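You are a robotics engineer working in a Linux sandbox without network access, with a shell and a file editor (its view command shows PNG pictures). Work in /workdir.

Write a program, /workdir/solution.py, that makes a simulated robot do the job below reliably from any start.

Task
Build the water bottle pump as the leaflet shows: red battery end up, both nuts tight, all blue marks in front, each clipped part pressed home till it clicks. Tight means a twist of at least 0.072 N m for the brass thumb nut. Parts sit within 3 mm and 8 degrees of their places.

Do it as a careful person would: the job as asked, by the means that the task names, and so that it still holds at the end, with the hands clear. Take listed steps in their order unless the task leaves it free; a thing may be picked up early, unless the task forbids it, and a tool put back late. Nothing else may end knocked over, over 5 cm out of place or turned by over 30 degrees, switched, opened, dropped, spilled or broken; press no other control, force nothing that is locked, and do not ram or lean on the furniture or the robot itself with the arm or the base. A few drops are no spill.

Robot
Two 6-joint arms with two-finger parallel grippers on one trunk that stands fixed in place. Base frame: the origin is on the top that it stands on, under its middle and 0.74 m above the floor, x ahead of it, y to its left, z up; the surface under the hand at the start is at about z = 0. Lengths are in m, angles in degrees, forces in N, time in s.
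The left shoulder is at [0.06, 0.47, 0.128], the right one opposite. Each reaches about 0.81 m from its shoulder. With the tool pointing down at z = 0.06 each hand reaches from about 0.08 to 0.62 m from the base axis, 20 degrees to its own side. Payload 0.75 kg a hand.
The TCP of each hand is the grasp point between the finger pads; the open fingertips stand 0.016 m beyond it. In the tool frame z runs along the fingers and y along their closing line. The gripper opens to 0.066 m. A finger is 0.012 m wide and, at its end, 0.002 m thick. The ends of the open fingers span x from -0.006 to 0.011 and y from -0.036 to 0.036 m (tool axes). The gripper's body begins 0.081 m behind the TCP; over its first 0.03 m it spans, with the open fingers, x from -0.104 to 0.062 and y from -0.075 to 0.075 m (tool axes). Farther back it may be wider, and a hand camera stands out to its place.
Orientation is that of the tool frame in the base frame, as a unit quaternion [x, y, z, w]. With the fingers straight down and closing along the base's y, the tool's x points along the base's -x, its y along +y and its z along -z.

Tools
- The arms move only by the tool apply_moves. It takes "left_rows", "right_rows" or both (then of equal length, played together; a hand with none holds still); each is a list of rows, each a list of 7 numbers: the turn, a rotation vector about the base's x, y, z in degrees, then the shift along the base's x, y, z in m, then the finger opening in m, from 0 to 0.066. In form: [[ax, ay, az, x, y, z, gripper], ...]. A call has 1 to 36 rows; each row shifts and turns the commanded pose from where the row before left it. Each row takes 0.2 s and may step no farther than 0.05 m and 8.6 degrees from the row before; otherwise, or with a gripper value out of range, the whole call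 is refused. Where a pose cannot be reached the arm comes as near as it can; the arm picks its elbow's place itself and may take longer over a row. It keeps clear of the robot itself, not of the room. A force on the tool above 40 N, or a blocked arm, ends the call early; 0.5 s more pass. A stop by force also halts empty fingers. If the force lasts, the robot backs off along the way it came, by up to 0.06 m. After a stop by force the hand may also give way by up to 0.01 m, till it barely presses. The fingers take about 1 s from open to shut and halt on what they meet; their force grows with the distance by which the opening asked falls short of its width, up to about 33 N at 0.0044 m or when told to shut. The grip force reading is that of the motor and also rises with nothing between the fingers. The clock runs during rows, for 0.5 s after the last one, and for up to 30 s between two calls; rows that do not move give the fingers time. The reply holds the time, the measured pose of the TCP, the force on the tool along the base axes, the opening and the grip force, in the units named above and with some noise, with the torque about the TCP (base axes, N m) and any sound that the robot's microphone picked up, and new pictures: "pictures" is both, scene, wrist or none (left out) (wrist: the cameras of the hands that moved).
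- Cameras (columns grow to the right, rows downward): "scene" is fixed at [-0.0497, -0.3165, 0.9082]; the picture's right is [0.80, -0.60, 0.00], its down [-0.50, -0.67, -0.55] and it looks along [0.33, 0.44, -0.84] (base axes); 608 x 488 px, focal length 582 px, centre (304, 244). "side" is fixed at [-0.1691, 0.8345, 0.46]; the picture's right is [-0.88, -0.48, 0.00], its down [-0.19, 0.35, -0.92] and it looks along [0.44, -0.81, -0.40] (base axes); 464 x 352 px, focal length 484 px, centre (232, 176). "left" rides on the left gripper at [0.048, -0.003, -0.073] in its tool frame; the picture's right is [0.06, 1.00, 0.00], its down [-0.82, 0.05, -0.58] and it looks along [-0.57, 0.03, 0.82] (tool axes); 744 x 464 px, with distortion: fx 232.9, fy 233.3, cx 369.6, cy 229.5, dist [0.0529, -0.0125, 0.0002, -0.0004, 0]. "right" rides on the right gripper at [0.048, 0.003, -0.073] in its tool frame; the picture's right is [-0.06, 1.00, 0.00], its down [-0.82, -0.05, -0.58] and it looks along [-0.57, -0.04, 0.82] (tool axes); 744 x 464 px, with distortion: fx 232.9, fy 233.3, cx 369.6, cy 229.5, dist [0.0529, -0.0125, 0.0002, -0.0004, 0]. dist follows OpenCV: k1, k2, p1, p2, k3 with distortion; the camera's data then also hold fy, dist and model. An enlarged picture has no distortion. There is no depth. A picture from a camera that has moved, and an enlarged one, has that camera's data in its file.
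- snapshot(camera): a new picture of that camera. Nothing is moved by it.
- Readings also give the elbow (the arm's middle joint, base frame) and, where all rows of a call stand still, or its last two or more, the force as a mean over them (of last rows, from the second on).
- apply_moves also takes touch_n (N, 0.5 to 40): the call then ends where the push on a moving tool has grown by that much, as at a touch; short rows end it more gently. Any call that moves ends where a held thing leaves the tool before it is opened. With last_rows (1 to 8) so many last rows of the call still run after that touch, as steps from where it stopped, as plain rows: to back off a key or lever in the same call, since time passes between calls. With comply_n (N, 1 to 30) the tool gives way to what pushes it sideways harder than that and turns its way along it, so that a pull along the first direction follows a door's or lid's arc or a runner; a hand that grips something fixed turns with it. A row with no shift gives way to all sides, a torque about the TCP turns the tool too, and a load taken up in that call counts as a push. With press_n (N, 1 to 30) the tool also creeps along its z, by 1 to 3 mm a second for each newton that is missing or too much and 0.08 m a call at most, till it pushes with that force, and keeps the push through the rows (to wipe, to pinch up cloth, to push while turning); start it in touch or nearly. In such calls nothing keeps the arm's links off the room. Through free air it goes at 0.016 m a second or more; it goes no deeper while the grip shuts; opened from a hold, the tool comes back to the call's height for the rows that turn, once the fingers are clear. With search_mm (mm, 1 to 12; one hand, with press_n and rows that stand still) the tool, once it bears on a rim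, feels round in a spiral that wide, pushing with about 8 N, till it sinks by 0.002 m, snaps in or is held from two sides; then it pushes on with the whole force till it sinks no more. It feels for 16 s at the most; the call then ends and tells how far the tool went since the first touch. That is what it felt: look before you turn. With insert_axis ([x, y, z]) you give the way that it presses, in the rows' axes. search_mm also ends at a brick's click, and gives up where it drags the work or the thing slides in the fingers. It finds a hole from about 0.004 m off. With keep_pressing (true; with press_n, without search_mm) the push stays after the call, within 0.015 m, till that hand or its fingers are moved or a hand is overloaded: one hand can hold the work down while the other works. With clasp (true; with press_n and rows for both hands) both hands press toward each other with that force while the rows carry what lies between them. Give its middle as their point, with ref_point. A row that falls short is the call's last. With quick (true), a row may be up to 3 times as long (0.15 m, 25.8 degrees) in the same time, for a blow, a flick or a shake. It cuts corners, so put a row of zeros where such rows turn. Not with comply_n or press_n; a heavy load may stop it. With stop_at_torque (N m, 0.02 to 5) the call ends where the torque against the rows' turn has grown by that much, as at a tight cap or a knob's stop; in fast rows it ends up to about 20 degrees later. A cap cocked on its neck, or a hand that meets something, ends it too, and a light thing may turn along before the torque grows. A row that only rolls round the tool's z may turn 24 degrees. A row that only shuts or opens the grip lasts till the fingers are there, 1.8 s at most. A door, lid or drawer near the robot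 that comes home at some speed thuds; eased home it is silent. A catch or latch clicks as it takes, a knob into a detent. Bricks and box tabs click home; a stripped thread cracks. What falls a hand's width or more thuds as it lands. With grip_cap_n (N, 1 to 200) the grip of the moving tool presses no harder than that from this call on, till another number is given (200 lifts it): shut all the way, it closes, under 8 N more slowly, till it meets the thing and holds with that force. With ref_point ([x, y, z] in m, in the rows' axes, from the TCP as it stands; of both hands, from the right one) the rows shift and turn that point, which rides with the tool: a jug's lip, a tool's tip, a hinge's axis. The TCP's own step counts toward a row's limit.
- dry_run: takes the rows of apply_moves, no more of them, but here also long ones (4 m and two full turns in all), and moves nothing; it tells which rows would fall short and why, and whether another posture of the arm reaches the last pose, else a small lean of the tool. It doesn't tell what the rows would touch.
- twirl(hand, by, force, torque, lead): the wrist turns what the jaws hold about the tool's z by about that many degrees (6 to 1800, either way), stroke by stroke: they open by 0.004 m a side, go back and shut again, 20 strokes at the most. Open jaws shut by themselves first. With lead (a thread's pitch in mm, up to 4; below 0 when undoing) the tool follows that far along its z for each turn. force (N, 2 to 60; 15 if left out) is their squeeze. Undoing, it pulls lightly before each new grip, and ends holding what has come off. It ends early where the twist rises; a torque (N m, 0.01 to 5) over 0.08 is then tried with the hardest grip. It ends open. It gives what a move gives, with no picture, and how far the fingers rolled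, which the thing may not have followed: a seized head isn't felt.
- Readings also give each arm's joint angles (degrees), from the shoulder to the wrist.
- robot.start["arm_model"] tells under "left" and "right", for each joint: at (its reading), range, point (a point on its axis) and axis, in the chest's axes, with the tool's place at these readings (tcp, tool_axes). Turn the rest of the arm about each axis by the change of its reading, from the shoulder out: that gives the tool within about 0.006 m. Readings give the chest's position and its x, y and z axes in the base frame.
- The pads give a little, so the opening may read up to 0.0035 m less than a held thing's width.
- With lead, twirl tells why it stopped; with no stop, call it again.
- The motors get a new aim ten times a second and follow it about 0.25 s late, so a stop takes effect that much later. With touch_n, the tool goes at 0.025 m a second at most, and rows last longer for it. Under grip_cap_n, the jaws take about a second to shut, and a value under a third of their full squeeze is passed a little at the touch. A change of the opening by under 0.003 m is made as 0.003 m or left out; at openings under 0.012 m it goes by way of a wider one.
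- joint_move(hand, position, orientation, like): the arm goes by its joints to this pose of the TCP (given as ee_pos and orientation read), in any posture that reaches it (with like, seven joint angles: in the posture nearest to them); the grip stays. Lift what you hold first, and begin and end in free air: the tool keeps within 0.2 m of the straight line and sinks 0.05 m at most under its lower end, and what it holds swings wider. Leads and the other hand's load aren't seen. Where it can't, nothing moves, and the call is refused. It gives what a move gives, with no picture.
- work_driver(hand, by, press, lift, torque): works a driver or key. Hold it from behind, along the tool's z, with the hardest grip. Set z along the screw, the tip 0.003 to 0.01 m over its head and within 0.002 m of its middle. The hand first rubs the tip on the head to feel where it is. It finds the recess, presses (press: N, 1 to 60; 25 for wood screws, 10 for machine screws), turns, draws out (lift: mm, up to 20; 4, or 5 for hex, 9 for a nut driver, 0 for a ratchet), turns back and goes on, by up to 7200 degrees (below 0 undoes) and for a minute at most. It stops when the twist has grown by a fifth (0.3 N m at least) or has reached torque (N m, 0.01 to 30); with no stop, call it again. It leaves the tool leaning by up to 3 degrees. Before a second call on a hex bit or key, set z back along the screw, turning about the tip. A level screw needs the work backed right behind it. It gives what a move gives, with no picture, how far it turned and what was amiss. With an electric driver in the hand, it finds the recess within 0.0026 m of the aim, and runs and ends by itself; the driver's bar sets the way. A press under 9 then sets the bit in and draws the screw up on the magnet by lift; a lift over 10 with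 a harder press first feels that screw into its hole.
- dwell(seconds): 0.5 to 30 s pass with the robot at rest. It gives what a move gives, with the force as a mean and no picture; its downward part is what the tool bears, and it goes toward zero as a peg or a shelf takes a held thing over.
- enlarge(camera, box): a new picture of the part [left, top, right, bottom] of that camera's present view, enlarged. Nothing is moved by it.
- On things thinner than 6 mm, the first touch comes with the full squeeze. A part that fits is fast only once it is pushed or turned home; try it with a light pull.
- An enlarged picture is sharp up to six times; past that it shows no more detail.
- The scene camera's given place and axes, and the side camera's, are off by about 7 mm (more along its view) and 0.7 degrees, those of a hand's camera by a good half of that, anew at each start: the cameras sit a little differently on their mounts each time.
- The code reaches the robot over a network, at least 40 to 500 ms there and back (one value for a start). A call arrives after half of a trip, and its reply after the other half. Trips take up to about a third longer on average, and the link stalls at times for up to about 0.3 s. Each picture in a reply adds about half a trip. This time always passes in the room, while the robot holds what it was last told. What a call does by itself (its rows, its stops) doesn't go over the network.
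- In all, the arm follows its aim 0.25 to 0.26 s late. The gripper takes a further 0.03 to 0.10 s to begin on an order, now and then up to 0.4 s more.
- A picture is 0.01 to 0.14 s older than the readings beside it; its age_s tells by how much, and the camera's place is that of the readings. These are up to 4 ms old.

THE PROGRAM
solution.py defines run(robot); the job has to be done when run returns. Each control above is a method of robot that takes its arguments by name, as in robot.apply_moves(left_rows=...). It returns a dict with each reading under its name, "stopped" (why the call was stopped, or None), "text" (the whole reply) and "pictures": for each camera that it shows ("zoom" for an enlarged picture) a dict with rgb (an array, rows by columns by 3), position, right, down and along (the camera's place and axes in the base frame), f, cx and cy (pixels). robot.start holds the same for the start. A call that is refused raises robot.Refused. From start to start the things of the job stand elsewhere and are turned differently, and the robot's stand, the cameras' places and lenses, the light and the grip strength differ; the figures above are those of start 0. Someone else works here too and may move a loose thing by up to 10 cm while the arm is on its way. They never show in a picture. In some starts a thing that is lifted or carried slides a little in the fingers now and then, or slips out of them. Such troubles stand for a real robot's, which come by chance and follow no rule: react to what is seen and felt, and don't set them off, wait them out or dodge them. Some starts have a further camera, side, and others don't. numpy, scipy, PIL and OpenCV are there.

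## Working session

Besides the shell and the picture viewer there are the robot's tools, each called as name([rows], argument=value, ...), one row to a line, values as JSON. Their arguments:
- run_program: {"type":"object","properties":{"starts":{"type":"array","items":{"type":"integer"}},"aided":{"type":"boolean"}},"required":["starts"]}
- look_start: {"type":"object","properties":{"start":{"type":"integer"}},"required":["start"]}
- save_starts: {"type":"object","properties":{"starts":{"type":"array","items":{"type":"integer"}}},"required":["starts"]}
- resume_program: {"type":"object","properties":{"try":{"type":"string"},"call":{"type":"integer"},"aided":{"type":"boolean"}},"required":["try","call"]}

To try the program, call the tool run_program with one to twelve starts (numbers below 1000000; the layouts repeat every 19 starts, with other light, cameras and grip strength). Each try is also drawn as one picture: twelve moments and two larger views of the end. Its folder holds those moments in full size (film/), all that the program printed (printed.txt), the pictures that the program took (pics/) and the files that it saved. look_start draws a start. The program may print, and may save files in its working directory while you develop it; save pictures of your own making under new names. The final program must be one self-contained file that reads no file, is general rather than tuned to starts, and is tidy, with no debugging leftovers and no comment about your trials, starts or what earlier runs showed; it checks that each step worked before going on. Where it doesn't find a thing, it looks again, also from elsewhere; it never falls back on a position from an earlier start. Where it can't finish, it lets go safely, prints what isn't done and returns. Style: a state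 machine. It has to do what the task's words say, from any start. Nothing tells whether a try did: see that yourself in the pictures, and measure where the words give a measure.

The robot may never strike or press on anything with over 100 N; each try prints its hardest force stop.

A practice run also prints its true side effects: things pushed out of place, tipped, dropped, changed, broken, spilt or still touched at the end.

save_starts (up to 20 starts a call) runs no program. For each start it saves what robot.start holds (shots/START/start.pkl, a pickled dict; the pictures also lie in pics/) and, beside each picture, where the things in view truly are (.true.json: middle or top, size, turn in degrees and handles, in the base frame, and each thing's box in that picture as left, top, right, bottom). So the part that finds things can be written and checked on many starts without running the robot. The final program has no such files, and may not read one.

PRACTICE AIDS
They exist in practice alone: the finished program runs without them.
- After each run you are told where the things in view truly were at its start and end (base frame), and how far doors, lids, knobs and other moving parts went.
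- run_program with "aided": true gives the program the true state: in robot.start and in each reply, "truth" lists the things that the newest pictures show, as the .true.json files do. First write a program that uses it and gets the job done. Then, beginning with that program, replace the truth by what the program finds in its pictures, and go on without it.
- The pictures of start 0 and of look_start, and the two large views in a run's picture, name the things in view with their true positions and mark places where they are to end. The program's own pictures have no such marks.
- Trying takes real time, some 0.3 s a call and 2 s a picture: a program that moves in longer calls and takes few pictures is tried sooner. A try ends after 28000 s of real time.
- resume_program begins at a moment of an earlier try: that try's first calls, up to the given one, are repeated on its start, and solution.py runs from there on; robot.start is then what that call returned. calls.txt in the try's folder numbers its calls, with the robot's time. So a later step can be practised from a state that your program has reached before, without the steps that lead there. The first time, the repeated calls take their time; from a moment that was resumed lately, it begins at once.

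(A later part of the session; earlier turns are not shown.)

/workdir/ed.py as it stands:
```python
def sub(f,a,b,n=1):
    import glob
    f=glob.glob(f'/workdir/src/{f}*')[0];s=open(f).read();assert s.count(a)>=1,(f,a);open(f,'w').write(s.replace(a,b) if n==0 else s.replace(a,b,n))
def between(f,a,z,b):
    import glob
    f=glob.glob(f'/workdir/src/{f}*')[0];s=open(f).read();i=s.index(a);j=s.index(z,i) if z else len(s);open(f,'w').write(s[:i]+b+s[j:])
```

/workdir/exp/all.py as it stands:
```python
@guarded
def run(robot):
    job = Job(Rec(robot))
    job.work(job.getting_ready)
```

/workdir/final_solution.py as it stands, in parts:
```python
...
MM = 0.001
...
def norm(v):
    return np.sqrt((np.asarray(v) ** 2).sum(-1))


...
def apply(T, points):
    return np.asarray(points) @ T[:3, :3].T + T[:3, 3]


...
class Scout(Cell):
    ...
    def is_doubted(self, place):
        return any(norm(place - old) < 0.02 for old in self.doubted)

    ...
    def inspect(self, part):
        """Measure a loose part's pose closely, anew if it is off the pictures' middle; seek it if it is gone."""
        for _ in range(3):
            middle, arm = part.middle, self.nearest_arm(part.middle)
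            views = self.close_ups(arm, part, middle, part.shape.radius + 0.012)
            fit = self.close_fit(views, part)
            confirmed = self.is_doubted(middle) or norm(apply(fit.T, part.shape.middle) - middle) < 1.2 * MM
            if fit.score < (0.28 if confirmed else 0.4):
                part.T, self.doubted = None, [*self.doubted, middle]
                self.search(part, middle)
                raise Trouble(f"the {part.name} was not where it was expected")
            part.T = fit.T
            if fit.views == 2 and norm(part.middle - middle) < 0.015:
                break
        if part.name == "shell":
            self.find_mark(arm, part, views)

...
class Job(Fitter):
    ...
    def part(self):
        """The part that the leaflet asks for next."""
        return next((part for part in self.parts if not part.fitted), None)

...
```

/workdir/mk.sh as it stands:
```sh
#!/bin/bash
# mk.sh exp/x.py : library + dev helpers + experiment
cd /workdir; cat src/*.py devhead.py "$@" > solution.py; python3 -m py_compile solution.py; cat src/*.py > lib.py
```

```bash
cd /workdir && export OMP_NUM_THREADS=1 OPENBLAS_NUM_THREADS=1 && python3 - <<'EOF'
from ed import sub
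sub('g_','''            confirmed = self.is_doubted(middle) or norm(apply(fit.T, part.shape.middle) - middle) < 1.2 * MM
            if fit.score < (0.28 if confirmed else 0.4):
''','''            # A weak fit will do where it bears out an earlier sighting.
            surprise = 0 if self.is_doubted(middle) else norm(apply(fit.T, part.shape.middle) - middle)
            if fit.score < np.interp(surprise, (0, 0.015), (0.28, 0.4)):
''')
EOF
./mk.sh exp/all.py; cp -r src src_ctx15b; python3 final.py && sed -n 1,420p final_solution.py
```

```text
unused: ['_', 'run']
undefined: []
local unused distance {'far'}
local unused cost {'R'}
2413 lines; 0 over 120; longest 120
"""Builds the water bottle pump in the leaflet's order.

The arms first calibrate themselves on the pump's base and find the parts with their hand cameras.  Then the state
machine `Job` takes each part through the same states:

    locating -> taking -> carrying -> releasing -> checking -> (screwing | clipping | squaring) -> going_on

A part that lies badly is pushed, put down or passed to the other hand on the way.  A step that does not work out
raises `Trouble`, which leads to `recovering` and, after too many setbacks, to `giving_up`.
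"""

import itertools
from dataclasses import dataclass, replace
from functools import lru_cache

import cv2
import numpy as np
from scipy.spatial import ConvexHull
from scipy.spatial.transform import Rotation

MM = 0.001
DEG = np.pi / 180
EX, EY, EZ = np.eye(3)


# ---------------------------------------------------------------------------
# Geometry: poses are 4 x 4 matrices, twists are [turn, shift]
# ---------------------------------------------------------------------------

def norm(v):
    return np.sqrt((np.asarray(v) ** 2).sum(-1))


def unit(v):
    return v / np.maximum(norm(v), 1e-12)[..., None]


def rot(vector):
    return cv2.Rodrigues(np.asarray(vector, float))[0]


def rotvec(matrix):
    return Rotation.from_matrix(matrix[..., :3, :3]).as_rotvec()


def pose(R=None, p=(0, 0, 0)):
    T = np.eye(4)
    if R is not None:
        T[:3, :3] = R
    T[:3, 3] = p
    return T


def shift(x=0.0, y=0.0, z=0.0):
    return pose(None, (x, y, z))


def turn(axis, degrees):
    return pose(rot(np.asarray(axis) * degrees * DEG))


def inv(T):
    return np.linalg.inv(T)


def apply(T, points):
    return np.asarray(points) @ T[:3, :3].T + T[:3, 3]


def nudged(T, twist):
    """T turned about its own origin and shifted, both along the outer axes."""
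    return pose(rot(twist[:3]) @ T[:3, :3], T[:3, 3] + twist[3:])


def twist_between(A, B):
    return np.r_[rotvec(B[:3, :3] @ A[:3, :3].T), B[:3, 3] - A[:3, 3]]


def swing(a, b):
    """The shortest rotation that takes direction a to direction b."""
    axis = np.cross(a, b)
    if norm(axis) < 1e-9:
        return np.eye(3) if a @ b > 0 else rot(np.pi * unit(np.cross(a, EX + 0.3 * EY)))
    return rot(unit(axis) * np.arctan2(norm(axis), a @ b))


def angle(a, b):
    return np.arctan2(norm(np.cross(a, b)), np.dot(a, b))


def ball(middle, radius):
    """Points on a sphere."""
    return middle + radius * unit(np.array([way for way in itertools.product((-1.0, 0.0, 1.0), repeat=3) if any(way)]))


def level_grid(xs, ys, step):
    return np.array([(x, y, 0) for y in np.arange(*ys, step) for x in np.arange(*xs, step)])


class Chain:
    """Kinematics of one arm: waist, shoulder, elbow and a three-axis wrist."""

    JOINTS = [0, 1, 3, 4, 5, 6]

    def __init__(self, model, chest):
        at = np.array(model["at"])[self.JOINTS] * DEG
        points = np.array(model["point"])[self.JOINTS] + chest
        axes = np.array(model["axis"])[self.JOINTS]
        self.shoulder, elbow, wrist = points[1], points[2], points[4]
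        tcp = np.array(model["tcp"]) + chest
        self.upper, self.fore, self.hand = norm(elbow - self.shoulder), norm(wrist - elbow), norm(tcp - wrist)
        self.signs = np.sign([axes[0, 2], 1, 1, axes[3] @ (wrist - elbow), 1, axes[5] @ (tcp - wrist)])
        self.limits = np.sort(np.array(model["range"])[self.JOINTS] * DEG * self.signs[:, None], axis=1)
        rise = elbow - self.shoulder
        self.crook = np.arctan2(rise @ np.cross(axes[1], EZ), rise[2]) - at[1]

    def to_reading(self, q):
        return np.insert(q * self.signs / DEG, 2, 0.0).tolist()

    def links(self, q):
        """The tool's pose, and a point on and the direction of each joint's axis."""
        R1 = rot(EZ * q[0])
        R3 = R1 @ rot(EY * (q[1] + q[2]))
        R4 = R3 @ rot(EZ * q[3])
        R6 = R4 @ rot(EY * q[4]) @ rot(EZ * q[5])
        elbow = self.shoulder + self.upper * (R1 @ rot(EY * (q[1] + self.crook)))[:, 2]
        wrist = elbow + self.fore * R3[:, 2]
        points = np.array([self.shoulder, self.shoulder, elbow, wrist, wrist, wrist])
        axes = np.array([EZ, R1[:, 1], R1[:, 1], R3[:, 2], R4[:, 1], R6[:, 2]])
        return pose(R6, wrist + self.hand * R6[:, 2]), points, axes

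    def forward(self, q):
        return self.links(q)[0]

    def jacobian(self, q):
        T, points, axes = self.links(q)
        return np.vstack([axes.T, np.cross(axes, T[:3, 3] - points).T])

    def inverse(self, T):
        """Joint angles for one tool pose or many; out of reach, the arm is stretched."""
        R = T[..., :3, :3]
        w = T[..., :3, 3] - self.hand * R[..., 2] - self.shoulder
        reach = norm(w)
        q0 = np.arctan2(w[..., 1], w[..., 0])
        cosine = (reach ** 2 - self.upper ** 2 - self.fore ** 2) / (2 * self.upper * self.fore)
        bend = np.arccos(np.clip(cosine, -1, 1))
        lean = (np.arccos(w[..., 2] / reach)
                - np.arctan2(self.fore * np.sin(bend), self.upper + self.fore * np.cos(bend)))
        forearm = Rotation.from_euler("ZY", np.stack([q0, lean + bend], -1).reshape(-1, 2)).as_matrix()
        W = np.swapaxes(forearm.reshape(R.shape), -1, -2) @ R
        return np.stack([q0, lean - self.crook, bend + self.crook, np.arctan2(W[..., 1, 2], W[..., 0, 2]),
                         np.arccos(np.clip(W[..., 2, 2], -1, 1)), np.arctan2(W[..., 2, 1], -W[..., 2, 0])], -1)

    def room(self, q):
        """How far (rad) the joints are from their limits and from a stretched elbow or wrist."""
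        room = np.minimum(q - self.limits[:, 0], self.limits[:, 1] - q).min(-1)
        return np.minimum(room, np.minimum(q[..., 2] - self.crook, q[..., 4]) - 10 * DEG)


# ---------------------------------------------------------------------------
# Shapes: they give the edges to look for and the distances to keep
# ---------------------------------------------------------------------------

CORE = -999.0


def spaced(length, step):
    """Fractions that divide a length into pieces of about one step."""
    count = max(1, round(length / step))
    return (np.arange(count) + 0.5) / count


class Solid:
    """A profile of (radius, height) corners in mm, swept round a rectangle of half sizes `half`.

    The profile runs anticlockwise; the radius CORE fills the middle.  `paint` names the colour of
    all faces, or of each face in turn."""

    def __init__(self, profile, paint, half=(0, 0), at=(0, 0, 0), step=1.0, rims=True):
        self.corners = np.array([complex(*corner) for corner in profile]) * MM
        self.half, self.step = np.array(half) * MM, step * MM
        self.at = at if np.shape(at) == (4, 4) else pose(None, np.array(at) * MM)
        self.back = inv(self.at)
        sides = np.roll(self.corners, -1) - self.corners
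        self.lengths = np.abs(sides)
        self.ways = sides / self.lengths
        self.normals = -1j * self.ways
        self.real = self.corners.real > 0.5 * CORE * MM
        self.paint = np.resize(paint.split(), len(profile))
        extent = self.half + self.corners.real.max()
        self.box = apply(self.at, list(itertools.product(
            (-extent[0], extent[0]), (-extent[1], extent[1]), (self.corners.imag.min(), self.corners.imag.max()))))
        self.hubs = self.half * np.array([[1, 1], [-1, 1], [-1, -1], [1, -1]])
        self.rims = np.concatenate([self.rim(i) for i in np.flatnonzero(self.real)], axis=1)
        if not rims:
            self.rims = self.rims[:, :0]

    def loop(self, corner, step):
        """Points round the solid at one place of the profile, with their level outward directions."""
        feet, outward = [], []
        for k in range(4):
            if corner.real > 0:
                turns = (k + spaced(corner.real * np.pi / 2, step)) * np.pi / 2
                feet.append(np.tile(self.hubs[k], (len(turns), 1)))
                outward.append(turns)
            side = self.hubs[(k + 1) % 4] - self.hubs[k]
            if norm(side) > 0:
                inset = max(0.0, -corner.real)
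                along = inset + spaced(norm(side) - 2 * inset, step) * (norm(side) - 2 * inset)
                feet.append(self.hubs[k] + np.outer(along, unit(side)))
                outward.append(np.full(len(along), (k + 1) * np.pi / 2))
        feet, turns = np.vstack(feet), np.concatenate(outward)
        outward = np.column_stack([np.cos(turns), np.sin(turns), 0 * turns])
        return np.column_stack([feet, np.full(len(feet), corner.imag)]) + corner.real * outward, outward

    def rim(self, i):
        """Points, tangents and the two faces' normals along the edge at corner i."""
        points, outward = self.loop(self.corners[i], self.step)
        faces = [n.real * outward + n.imag * EZ for n in (self.normals[i - 1], self.normals[i])]
        return np.array([points, np.cross(EZ, outward), *faces])

    def outline(self, eye):
        """The same along the lines where a curved face turns away from the eye."""
        lines = []
        for i in np.flatnonzero(self.real & np.roll(self.real, -1) & (self.normals.real > 0.2)):
            if self.lengths[i] < 0.9 * self.step:
                continue
            start, n = self.corners[i], self.normals[i]
            along = start + spaced(self.lengths[i], self.step) * self.lengths[i] * self.ways[i]
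            for k, hub in enumerate(self.hubs):
                if start.real == 0:
                    pairs = [(k * np.pi / 2, (k + 1) * np.pi / 2)]
                else:
                    sight = complex(*(eye[:2] - hub))
                    cosine = (start.real - n.imag * (eye[2] - start.imag) / n.real) / (abs(sight) + 1e-9)
                    turns = np.angle(sight) + np.array([-1, 1]) * np.arccos(np.clip(cosine, -1, 1))
                    pairs = [(t, t) for t in turns if abs(cosine) < 1 and int(t // (np.pi / 2)) % 4 == k]
                for pair in pairs:
                    out = [np.array([np.cos(t), np.sin(t), 0]) for t in pair]
                    points = np.r_[hub, 0] + np.outer(along.real, out[0]) + np.outer(along.imag, EZ)
                    rest = [self.ways[i].real * out[0] + self.ways[i].imag * EZ]
                    rest += [n.real * o + n.imag * EZ for o in out]
                    lines.append(np.array([points, *(np.broadcast_to(v, points.shape) for v in rest)]))
        return lines

    def edges(self, eye):
        """Points, tangents and outward directions of the edges that face the eye."""
        eye = apply(self.back, eye)
        points, tangents, first, second = np.concatenate([self.rims, *self.outline(eye)], axis=1)
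        sight = unit(eye - points)
        facing = np.maximum((sight * first).sum(1), (sight * second).sum(1)) > -1e-6
        R = self.at[:3, :3]
        return np.array([apply(self.at, points), tangents @ R.T, unit(first + second) @ R.T])[:, facing]

    def skin(self, step):
        """Points spread over the faces, with their normals and paints."""
        inner = -self.half.min()
        for i in np.flatnonzero(self.real | np.roll(self.real, -1)):
            start, end = (complex(max(c.real, inner), c.imag) for c in np.roll(self.corners, -i)[:2])
            if abs(end - start) > 1.4 * MM:
                for t in spaced(abs(end - start), step):
                    points, outward = self.loop(start + t * (end - start), step)
                    normals = self.normals[i].real * outward + self.normals[i].imag * EZ
                    yield apply(self.at, points), normals @ self.at[:3, :3].T, np.full(len(points), self.paint[i])

    def distance(self, points):
        points = apply(self.back, points)
        x, y = np.abs(points[:, 0]) - self.half[0], np.abs(points[:, 1]) - self.half[1]
        radius = np.hypot(np.maximum(x, 0), np.maximum(y, 0)) + np.minimum(np.maximum(x, y), 0)
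        local = ((radius + 1j * points[:, 2])[:, None] - self.corners) * self.ways.conj()
        gaps = np.abs(local - np.clip(local.real, 0, self.lengths))
        nearest = np.arange(len(points)), gaps.argmin(1)
        return np.where(local.imag[nearest] > 1e-9, -1, 1) * gaps[nearest]


def block(size, at, paint, step=1.0):
    """A box of `size` whose underside has its middle at `at`, in mm."""
    return Solid([(CORE, 0), (0, 0), (0, size[2]), (CORE, size[2])], paint, (size[0] / 2, size[1] / 2), at, step)


def filled(profile, paint, **options):
    return Solid([(CORE, profile[0][1]), *profile, (CORE, profile[-1][1])], paint, **options)


def tube(inner, outer, bottom, top, paint, **options):
    return Solid([(inner, bottom), (outer, bottom), (outer, top), (inner, top)], paint, **options)


def bar(start, end, radius, paint):
    start, end = np.array(start, float), np.array(end, float)
    at = pose(swing(EZ, unit(end - start)), start * MM)
    return filled([(radius, 0), (radius, norm(end - start))], paint, at=at, step=1.2, rims=False)


class Volume:
    """Something within the bounds of some corners that can tell its `distance` from points."""

    def __init__(self, corners):
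        self.low, self.high = corners.min(0), corners.max(0)
        self.middle, self.radius = (self.low + self.high) / 2, norm(self.high - self.low) / 2

    def hides(self, points, eye):
        """Which points cannot be seen from the eye because of it."""
        rays = unit(eye - points) + 1e-12
        crossings = np.array([self.low - points, self.high - points]) / rays
        travelled = np.maximum(crossings.min(0).max(1), 0.0) + 0.1 * MM
        end = np.minimum(crossings.max(0).min(1), norm(eye - points))
        hidden = np.zeros(len(points), bool)
        live = np.flatnonzero(travelled < end)
        for k in range(24):
            if len(live) == 0:
                break
            gaps = self.distance(points[live] + travelled[live, None] * rays[live])
            hidden[live] = gaps < 0
            travelled[live] += gaps + (0.4 + 0.12 * k) * MM
            live = live[(gaps >= 0) & (travelled[live] < end[live])]
        return hidden


class Shape(Volume):
    def __init__(self, *solids):
        super().__init__(np.vstack([solid.box for solid in solids]))
        self.solids = solids
        skin = [patch for solid in solids for patch in solid.skin(max(2.5 * MM, self.radius / 14))]
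        self.points, self.normals, self.paints = (np.concatenate(column) for column in zip(*skin))
        self.hull = np.vstack([self.points, *(apply(solid.at, solid.rims[0, ::3]) for solid in solids)])

    def edges(self, eye):
        return np.concatenate([solid.edges(eye) for solid in self.solids], axis=1)

    def distance(self, points, far=0.02):
        """Signed distance; beyond `far` it is only a lower bound."""
        gaps = norm(np.maximum(np.maximum(self.low - points, points - self.high), 0))
        near = gaps < far
        if near.any():
            gaps[near] = np.min([solid.distance(points[near]) for solid in self.solids], axis=0)
        return gaps


@dataclass(eq=False)
class Body:
    shape: Volume
    T: np.ndarray

    @property
    def middle(self):
        return apply(self.T, self.shape.middle)

    def distance(self, points, far=0.02):
        return self.shape.distance((points - self.T[:3, 3]) @ self.T[:3, :3], far)

    def hides(self, points, eye):
        back = inv(self.T)
        return self.shape.hides(apply(back, points), apply(back, eye))


def lofted(*slices):
    """The corners of level rectangles, each given as (z, x from, x to, y from, y to) in mm."""
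    return np.array([(x, y, z) for z, *ends in slices for x in ends[:2] for y in ends[2:]]) * MM


class Hulls(Volume):
    """The union of the convex hulls of sets of corners."""

    def __init__(self, *corner_sets):
        super().__init__(np.vstack(corner_sets))
        hulls = [ConvexHull(corners) for corners in corner_sets]
        planes = [np.unique(hull.equations.round(5), axis=0) for hull in hulls]
        self.planes, self.firsts = np.vstack(planes), np.cumsum([0, *map(len, planes[:-1])])
        sides = [hull.points[np.delete(face, k)] for hull in hulls for i, face in enumerate(hull.simplices)
                 for k, j in enumerate(hull.neighbors[i])
                 if i < j and norm(hull.equations[i] - hull.equations[j]) > 1e-4]
        self.points = np.vstack([*corner_sets, *(a + np.outer(spaced(norm(b - a), 14 * MM), b - a) for a, b in sides)])

    def distance(self, points, far=None):
        gaps = self.planes[:, :3] @ points.T + self.planes[:, 3:]
        return np.min([part.max(0) for part in np.split(gaps, self.firsts[1:])], axis=0)


# ---------------------------------------------------------------------------
# The kit's parts, in mm, each upright as it sits in the pump with its front toward -x
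# ---------------------------------------------------------------------------

OVAL = (0, 18)
BASE = Shape(
    filled([(28.55, 23.45), (28.55, 33.95), (25.4, 33.95), (25.4, 37.25), (23.3, 39.95)], "pale", half=OVAL, step=2),
    Solid([(8.05, 39.95), (12.4, 39.95), (12.4, 45.8), (9.35, 45.95), (8.05, 43.65)], "pale", at=(0, 11, 0)),
    Solid([(9.4, 39.95), (12.1, 39.95), (12.1, 53.85), (10.7, 53.95), (9.4, 51.65)], "dark", at=(0, -15.5, 0)),
    *(filled([(1.98, 39.95), (1.98, 116.5)], "steel", at=(0, y, 0), rims=False) for y in (-34, 34)))
VALVE = Shape(filled([(7.52, 0.15), (7.52, 11.2), (4, 14.8)], "red"))
BATTERY = Shape(filled([(8.91, 0.4), (8.91, 53.5), (8.91, 62.9)], "blue blue red red red"),
                filled([(3.93, 62.9), (3.93, 64.5)], "steel"))
HEAD = Shape(Solid([(CORE, 9), (8.2, 9), (8.2, 0), (13, 0), (13, 8.95), (13, 12.05), (13, 21.6), (12.6, 22.1),
                    (5.6, 22.1), (4.4, 19.5), (4.4, 15), (CORE, 15)], "dark" + " cream" * 3 + " dark" + " cream" * 7))
MOTOR = Shape(filled([(2.7, 0), (3.75, 1), (3.75, 5.4)], "brass"),
              filled([(12, 5.4), (12, 34.35), (12, 38.8)], "steel steel dark dark dark"))
SPACER = Shape(tube(2.58, 5.97, 0, 66.9, "white"))
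NUT = Shape(Solid([(2.4, 0), (7.2, 0), (7.3, 9.5), (6.9, 10), (2.4, 10)], "brass"))
RING = Shape(Solid([(9.7, 0), (16, 0), (16, 7.5), (15.6, 8), (9.7, 8)], "sky"))
KEY = Shape(filled([(2.9, 0), (2.9, 5.5)], "steel"), filled([(11.75, 5.5), (11.75, 13.2), (11.2, 14)], "steel"))
SHELL = Shape(tube(26, 28.5, 0, 94.4, "gloss gloss gloss dark", half=OVAL, step=2))
SHELL_MARK = np.array([(-28.7, y, z) for y in range(-5, 6, 2) for z in (3, 5.5, 8)]) * MM
SHELL_TURNS = (shift(*SHELL.middle) @ np.array([np.eye(4), *(turn(axis, 180) for axis in np.eye(3))])
               @ shift(*-SHELL.middle))
LID = Shape(
    filled([(25.4, 0), (25.4, 5.9), (28.5, 5.9), (28.5, 15.4), (26.05, 18)], "dark", half=OVAL, step=2),
    Solid([(3.3, 18), (8.87, 18), (8.87, 26.3), (4.5, 26.4), (3.3, 24.8)], "white", at=(0, -16, 0)),
    Solid([(4.4, 18), (8.03, 18), (8.03, 26), (5.6, 26), (4.4, 23.8)], "steel", at=(0, 26, 0)))
SPOUT_LINE = [(0, 0, 23.9), (0, 0, 35.3), (0, 2.5, 40.1), (0, 7.1, 42.65), (0, 56.3, 48.5), (0, 60.8, 47.6),
              (0, 64.5, 44.2), (0, 70.4, 29.45)]
SPOUT_ARM = unit(np.subtract(SPOUT_LINE[4], SPOUT_LINE[3]))
SPOUT = Shape(filled([(2.75, 0.1), (3.82, 1.2), (3.82, 7)], "steel"),
              filled([(7.33, 7), (7.33, 23.9)], "dark", step=0.6),
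              *(bar(a, b, 3.47, "steel") for a, b in zip(SPOUT_LINE, SPOUT_LINE[1:])))
CIRCUIT = Shape(
    block((21.9, 79.9, 1.6), (0, 0, 0), "green"), *(block((9.1, 40.1, 1.6), (x, 0, 0), "green") for x in (-15.5, 15.5)),
    block((13.8, 13.8, 8.6), (0, 0, 1.6), "dark"), block((8.2, 14.1, 0.3), (-16, 0, 6.2), "blue"),
    filled([(3.05, 10.2), (3.05, 11.7)], "red"), *(tube(3, 3.01, 0, 1.6, "green", at=(0, y, 0)) for y in (-34, 34)))
BOARD_TOP = 9 * MM
BOARD = Shape(block((269.7, 619.7, 8.7), (-20, 0, -9), "board", step=6))
```

```bash
cd /workdir && cat src/f_cell.py | grep -v "^\s*\(trace\|keep\)(" | cut -c1-130
```

```text
# ---------------------------------------------------------------------------
# The work cell: what is in the way, and how the hands get about and look
# ---------------------------------------------------------------------------

FLOORS = [lofted((-9, -900, 900, -900, 900), (-300, -900, 900, -900, 900)),
          lofted((0, -155, 115, -310, 310), (-99, -155, 115, -310, 310))]
# The leaflet and the bins beside the board, with room to spare.
CLUTTER = [lofted((-9, 168, 400, -340, 160), (270, 316, 400, -340, 160)),
           lofted((-9, 122, 400, 187, 600), (80, 122, 400, 187, 600)),
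           lofted((-9, -170, 400, 362, 600), (48, -170, 400, 362, 600))]
UNSEEN = lofted((-9, -400, 400, -600, 600), (150, -400, 400, -600, 600))
TRUNK = [lofted((0, -60, 60, -60, 60), (900, -160, 60, -160, 160)),
         *(lofted((0, -100, 135, y - 85, y + 85), (100, -100, 120, y - 70, y + 70)) for y in (-470, 470))]
FOREARM_RADIUS = 0.05
GAZE = unit(np.array([0, -0.5, 1]))


def attitudes(*tilts):
    """Tool poses that lean from straight down by each tilt, every way and with every roll."""
    return np.array([turn(EZ, way) @ turn(EX, tilt) @ turn(EZ, roll - way) @ pose(DOWN)
                     for tilt in tilts for way in range(0, 360 if tilt else 1, 30) for roll in range(0, 360, 20)])


STEEP, SHALLOW = attitudes(0, 15, 30, 45), attitudes(40, 55, 70)


class Obstacles:
    CELL = 0.016

    def __init__(self, points, zones):
        cells, self.cell_of = np.unique(np.round(points / self.CELL), axis=0, return_inverse=True)
        self.points, self.cells, self.zones = points, cells * self.CELL, zones

    def gap_to(self, thing, points, T, enough):
        """How far a thing at the pose T, with its own points, is from the obstacles; `enough` at the most."""
        R, p = T[:3, :3], T[:3, 3]
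        gap = min(enough, self.zones.distance(apply(T, points)).min())
        if gap > -3 * MM:
            near = thing.distance((self.cells - p) @ R) < gap + 0.87 * self.CELL
            if near.any():
                gap = min(gap, thing.distance((self.points[near[self.cell_of.ravel()]] - p) @ R).min())
        return gap

    def hand_gap(self, T, opening, enough=0.02):
        hand = hand_hulls(round(opening / MM))
        return self.gap_to(hand, hand.points, T, enough)

    def body_gap(self, body, enough=0.02):
        return self.gap_to(body.shape, body.shape.hull[::3], body.T, enough)

    def forearm_gap(self, arm, q):
        forearm = arm.forearm(q)
        return min(self.zones.distance(forearm).min(), norm(self.cells - forearm[:, None]).min()) - FOREARM_RADIUS

    def arm_gap(self, arm, q, enough=0.02):
        """The same for an arm at the readings q, with what it holds."""
        T = arm.calibration.tool(q)
        gap = self.hand_gap(T, max(arm.opening, arm.width), min(self.forearm_gap(arm, q), enough))
        return self.body_gap(Body(arm.part.shape, T @ arm.hold), gap) if arm.part else gap


class Cell:
    """The arms, the board with the pump's base (its pose is `frame`) and the parts.

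    `doubted` are the places at which a close look did not show the present part."""

    def __init__(self, robot):
        self.robot = robot
        self.arms = [Arm(robot, "left"), Arm(robot, "right")]
        self.parts = [Part(KINDS[name].shape, None, name, shift(0, y * MM, z * MM)) for name, y, z in STEPS]
        self.fixtures, self.frame, self.zones, self.doubted = [], None, None, []

    def lay_out(self, frame):
        self.frame = frame
        self.fixtures = [Body(shape, frame) for shape in (BOARD, BASE, *HOLDERS)]
        self.fence([*CLUTTER, UNSEEN])

    def fence(self, zones, slack=0.0):
        """Keep the hands off table, board and trunk and, but for a slack, out of some zones of the board's frame."""
        zones = [zone + slack * np.sign(zone.mean(0) - zone) * [1, 1, 0] for zone in zones]
        self.zones = Hulls(*(apply(self.frame, zone) for zone in (*FLOORS, *zones)), *TRUNK)

    @property
    def base(self):
        return self.fixtures[1]

    def other(self, arm):
        return self.arms[arm is self.arms[0]]

    def bodies(self, without=()):
        """The fixtures and those parts whose places are known and that no hand holds."""
        held = [arm.part for arm in self.arms]
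        return self.fixtures + [part for part in self.parts if part.T is not None and part not in (*held, *without)]

    def obstacles(self, without=(), arm=None):
        """What the hands have to keep off; for a given arm that includes the other one."""
        points = [apply(body.T, body.shape.hull) for body in self.bodies(without)[1:]]
        if arm:
            other = self.other(arm)
            points.append(apply(other.T, other.hand.shape.points))
            points += [ball(point, FOREARM_RADIUS) for point in other.forearm(other.q)]
            if other.part and other.part not in without:
                points.append(apply(other.T @ other.hold, other.part.shape.hull))
        return Obstacles(np.vstack(points), self.zones)

    def route(self, arm, q, obstacles, flare):
        """Joint readings that lead clear of everything to q, by as low a way as there is, or None.

        The room that is kept grows away from both ends, by `flare` for each radian."""
        def leg_is_clear(a, b):
            length = np.abs(b - a) @ [0.6, 0.6, 0.45, 0.25, 0.25, 0.12]
            for t in sorted(spaced(length, 0.02), key=lambda t: abs(t - 0.5)):
                here = a + t * (b - a)
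                needed = min(0.018, *(gap - 1.5 * MM + flare * np.abs(here - end).max() for end, gap in ends))
                if obstacles.arm_gap(arm, here, needed) < needed:
                    return False
            return True

        def raised(end):
            T, above = arm.calibration.tool(end), [(0.0, end)]
            inward = unit((arm.chain.shoulder - T[:3, 3]) * [1, 1, 0])
            for height, pull in itertools.product((0.03, 0.06, 0.1, 0.15, 0.22), (0, 0.6, -0.4)):
                over, room = arm.joints(shift(*(height * (EZ + pull * inward))) @ T)
                if room > 2 * DEG:
                    above.append((height * (1 + abs(pull)), over))
            waist_out = np.eye(6)[0] * np.sign(arm.chain.shoulder[1]) * 12 * DEG
            above += [(cost + 0.12, over + waist_out) for cost, over in above[:5:4]]
            return above

        ends = [(end, obstacles.arm_gap(arm, end, 0.3 * flare + 3 * MM)) for end in (arm.q, q)]
        pairs = sorted(itertools.product(raised(arm.q), raised(q)), key=lambda pair: pair[0][0] + pair[1][0])
        checked, ends_only, by_home = {}, [], [self.home(arm)]
        for between, ((_, a), (_, b)) in itertools.product((ends_only, by_home), pairs):
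            for leg in ((arm.q, a), (b, q), *itertools.pairwise([a, *between, b])):
                key = tuple(map(id, leg))
                if key not in checked:
                    checked[key] = leg_is_clear(*leg)
                if not checked[key]:
                    break
            else:
                return [a, *between, b, q]
        return None

    def travel(self, arm, goals, must=True):
        """Take the arm to the first of some joint readings that it can get to; tell whether it got to one."""
        obstacles = self.obstacles(arm=arm)
        for flare, q in itertools.product((0.03, 0.012), itertools.islice(goals, 6)):
            if path := self.route(arm, q, obstacles, flare):
                arm.follow(path)
                return True
        if must:
            raise Trouble(f"the {arm.name} arm has no clear way")
        return False

    def home(self, arm):
        return arm.joints(pose(DOWN, (0.29, arm.chain.shoulder[1], 0.25)))[0]

    def park(self, arm):
        if not arm.part and np.abs(arm.q - self.home(arm)).max() > 8 * DEG:
            self.travel(arm, [self.home(arm)])

    def viewpoints(self, arm, target, distance, leans):
        """Tool poses and joint readings at which the hand's camera sees the target past the fingers."""
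        poses = leans.copy()
        poses[:, :3, 3] = target - leans[:, :3, :3] @ apply(arm.calibration.mount, distance * GAZE)
        q, room = arm.joints(poses)
        return poses[room > 4 * DEG], q[room > 4 * DEG]

    def calibrate(self, arm, count=12):
        """Learn the arm's errors from views of the base, each chosen to tell as much as possible."""
        calibration, known = arm.calibration, self.frame @ shift(z=0.045)
        target, tried, misses = apply(self.frame, 0.06 * EZ), [], 0
        floor, greys = apply(self.frame, level_grid((-0.14, 0.1), (-0.16, 0.16), 0.01)), []
        obstacles = self.obstacles(arm=arm)
        for attempt in range(2 * count):
            unsure = len(calibration.sightings) < 3
            choices = np.vstack([self.viewpoints(arm, target, distance, STEEP[(attempt + k) % 5::5])[1]
                                 for k, distance in enumerate((0.32, 0.36) if unsure else (0.23, 0.28, 0.35))])
            merits = [np.linalg.slogdet(calibration.doubt(q, known[:3, 3]))[1] - 0.8 * np.abs(q - arm.q).max()
                      - sum(5 * (np.abs(q - old).max() < 0.5) for old in tried) for q in choices]
            self.travel(arm, (q for q in choices[np.argsort(merits)[::-1]] if obstacles.arm_gap(arm, q) > 0.015))
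            tried.append(arm.q)
            doubt = calibration.doubt(arm.q, known[:3, 3]) + spread_of(0.7 + 0.5 * misses, 2 + 6 * misses)
            reach, seen = 1.8 * np.sqrt(np.trace(doubt[3:, 3:])), known
            for reach in [reach, 0.012] if reach > 0.015 else [reach]:
                frame = seen @ inv(known) @ self.frame
                view = arm.view(ball(apply(frame, 0.06 * EZ), 0.068 + reach))
                fit = fit_bodies([view], [Body(body.shape, frame) for body in self.fixtures], seen, doubt, reach,
                                 tries=8 if reach > 0.01 else 2, guesses=40 if reach > 0.01 else 4)
                seen, doubt = fit.T, spread_of(2, 8)
            misses = min(misses + 1, 4) if fit.score < 0.5 else 0
            if not misses:
                calibration.add(arm.q, inv(view.T) @ fit.T, known, fit.spread)
                greys.extend(view.colours(floor[view.shows(floor)]))
                if len(calibration.sightings) >= count and norm(fit.T[:3, 3] - known[:3, 3]) < 2 * MM:
                    arm.grey = np.median(greys, axis=0)
                    return
        raise Trouble(f"the {arm.name} arm could not be calibrated")
```

```bash
cd /workdir && grep -n "#" final_solution.py | grep -v -e "# ------" | cut -c1-150; grep -n -i -E "trace|keep\(|open\(|pickle|truth|start [0-9]|debug|TODO|print\(" final_solution.py | cut -c1-150
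```

```text
27:# Geometry: poses are 4 x 4 matrices, twists are [turn, shift]
161:# Shapes: they give the edges to look for and the distances to keep
381:# The kit's parts, in mm, each upright as it sits in the pump with its front toward -x
534:# The leaflet's steps: each part and its seat in the base's frame.
557:# Vision: shapes are fitted to the edges in pictures
579:# Each paint's ranges of lightness, saturation and hue, on a log scale and compared with the board.
849:# Arms: calibration of joints and camera, and moves that allow for sag and friction
1014:        # The robot rounds each row; what that takes off is carried over to the next.
1151:# The work cell: what is in the way, and how the hands get about and look
1156:# The leaflet and the bins beside the board, with room to spare.
1351:# Finding loose parts
1354:# The cues in the order of search, each with the size of its spots.
1508:# An elbow bent farther than this brings the hand close to its own upper arm.
1624:            # A weak fit will do where it bears out an earlier sighting.
1656:# Planning: which hand takes a part how, and where it has to be put down on the way
1714:        # A shell whose mark has not been seen has to be put down and looked at on the way.
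1906:# Handling: taking parts up and putting them down
1909:# By their odds: how far a part may have turned (degrees) and moved (mm) in the fingers, and how far (mm) it is sought.
1911:# The other hand's view is trusted less on a nut, which the fingers mostly hide, and not on the shell's heading.
1967:        # The closing fingers centre the part and square it up; the rest of the hand's offset stays.
2054:# Fitting: putting a part into its seat, clipping it in or screwing it down
2171:        # The stem has some play in the fingers, which a roll past the mark takes up.
2239:# The job as a state machine: each state does its work and returns the next state
2242:# What the numerics raise where a picture shows nothing that can be fitted.
667:    def trace(self, points, tangents):
763:            pixels, normals = view.trace(points, tangents[shown])
789:    pixels, normals = view.trace(points, tangents)
839:        scores = response(edges, *view.trace(apply(T, points) + places, apply(T, tangents))).mean(-1).astype(np.float32)
1333:            reach, seen = 1.8 * np.sqrt(np.trace(doubt[3:, 3:])), known
1460:            scores += response(edges, *view.trace(points + steps[:, None, None] * ray, tangents)).mean(1)
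2405:                print(f"The {part.name} was not heard to click.")
2407:            print(f"Not finished ({self.trouble}). Not fitted:",
```

```bash
cd /workdir && cp final_solution.py solution.py && python3 -m py_compile solution.py && md5sum solution.py
```

```text
5e0c462881055c40f893c371d0b1ec57  solution.py
```

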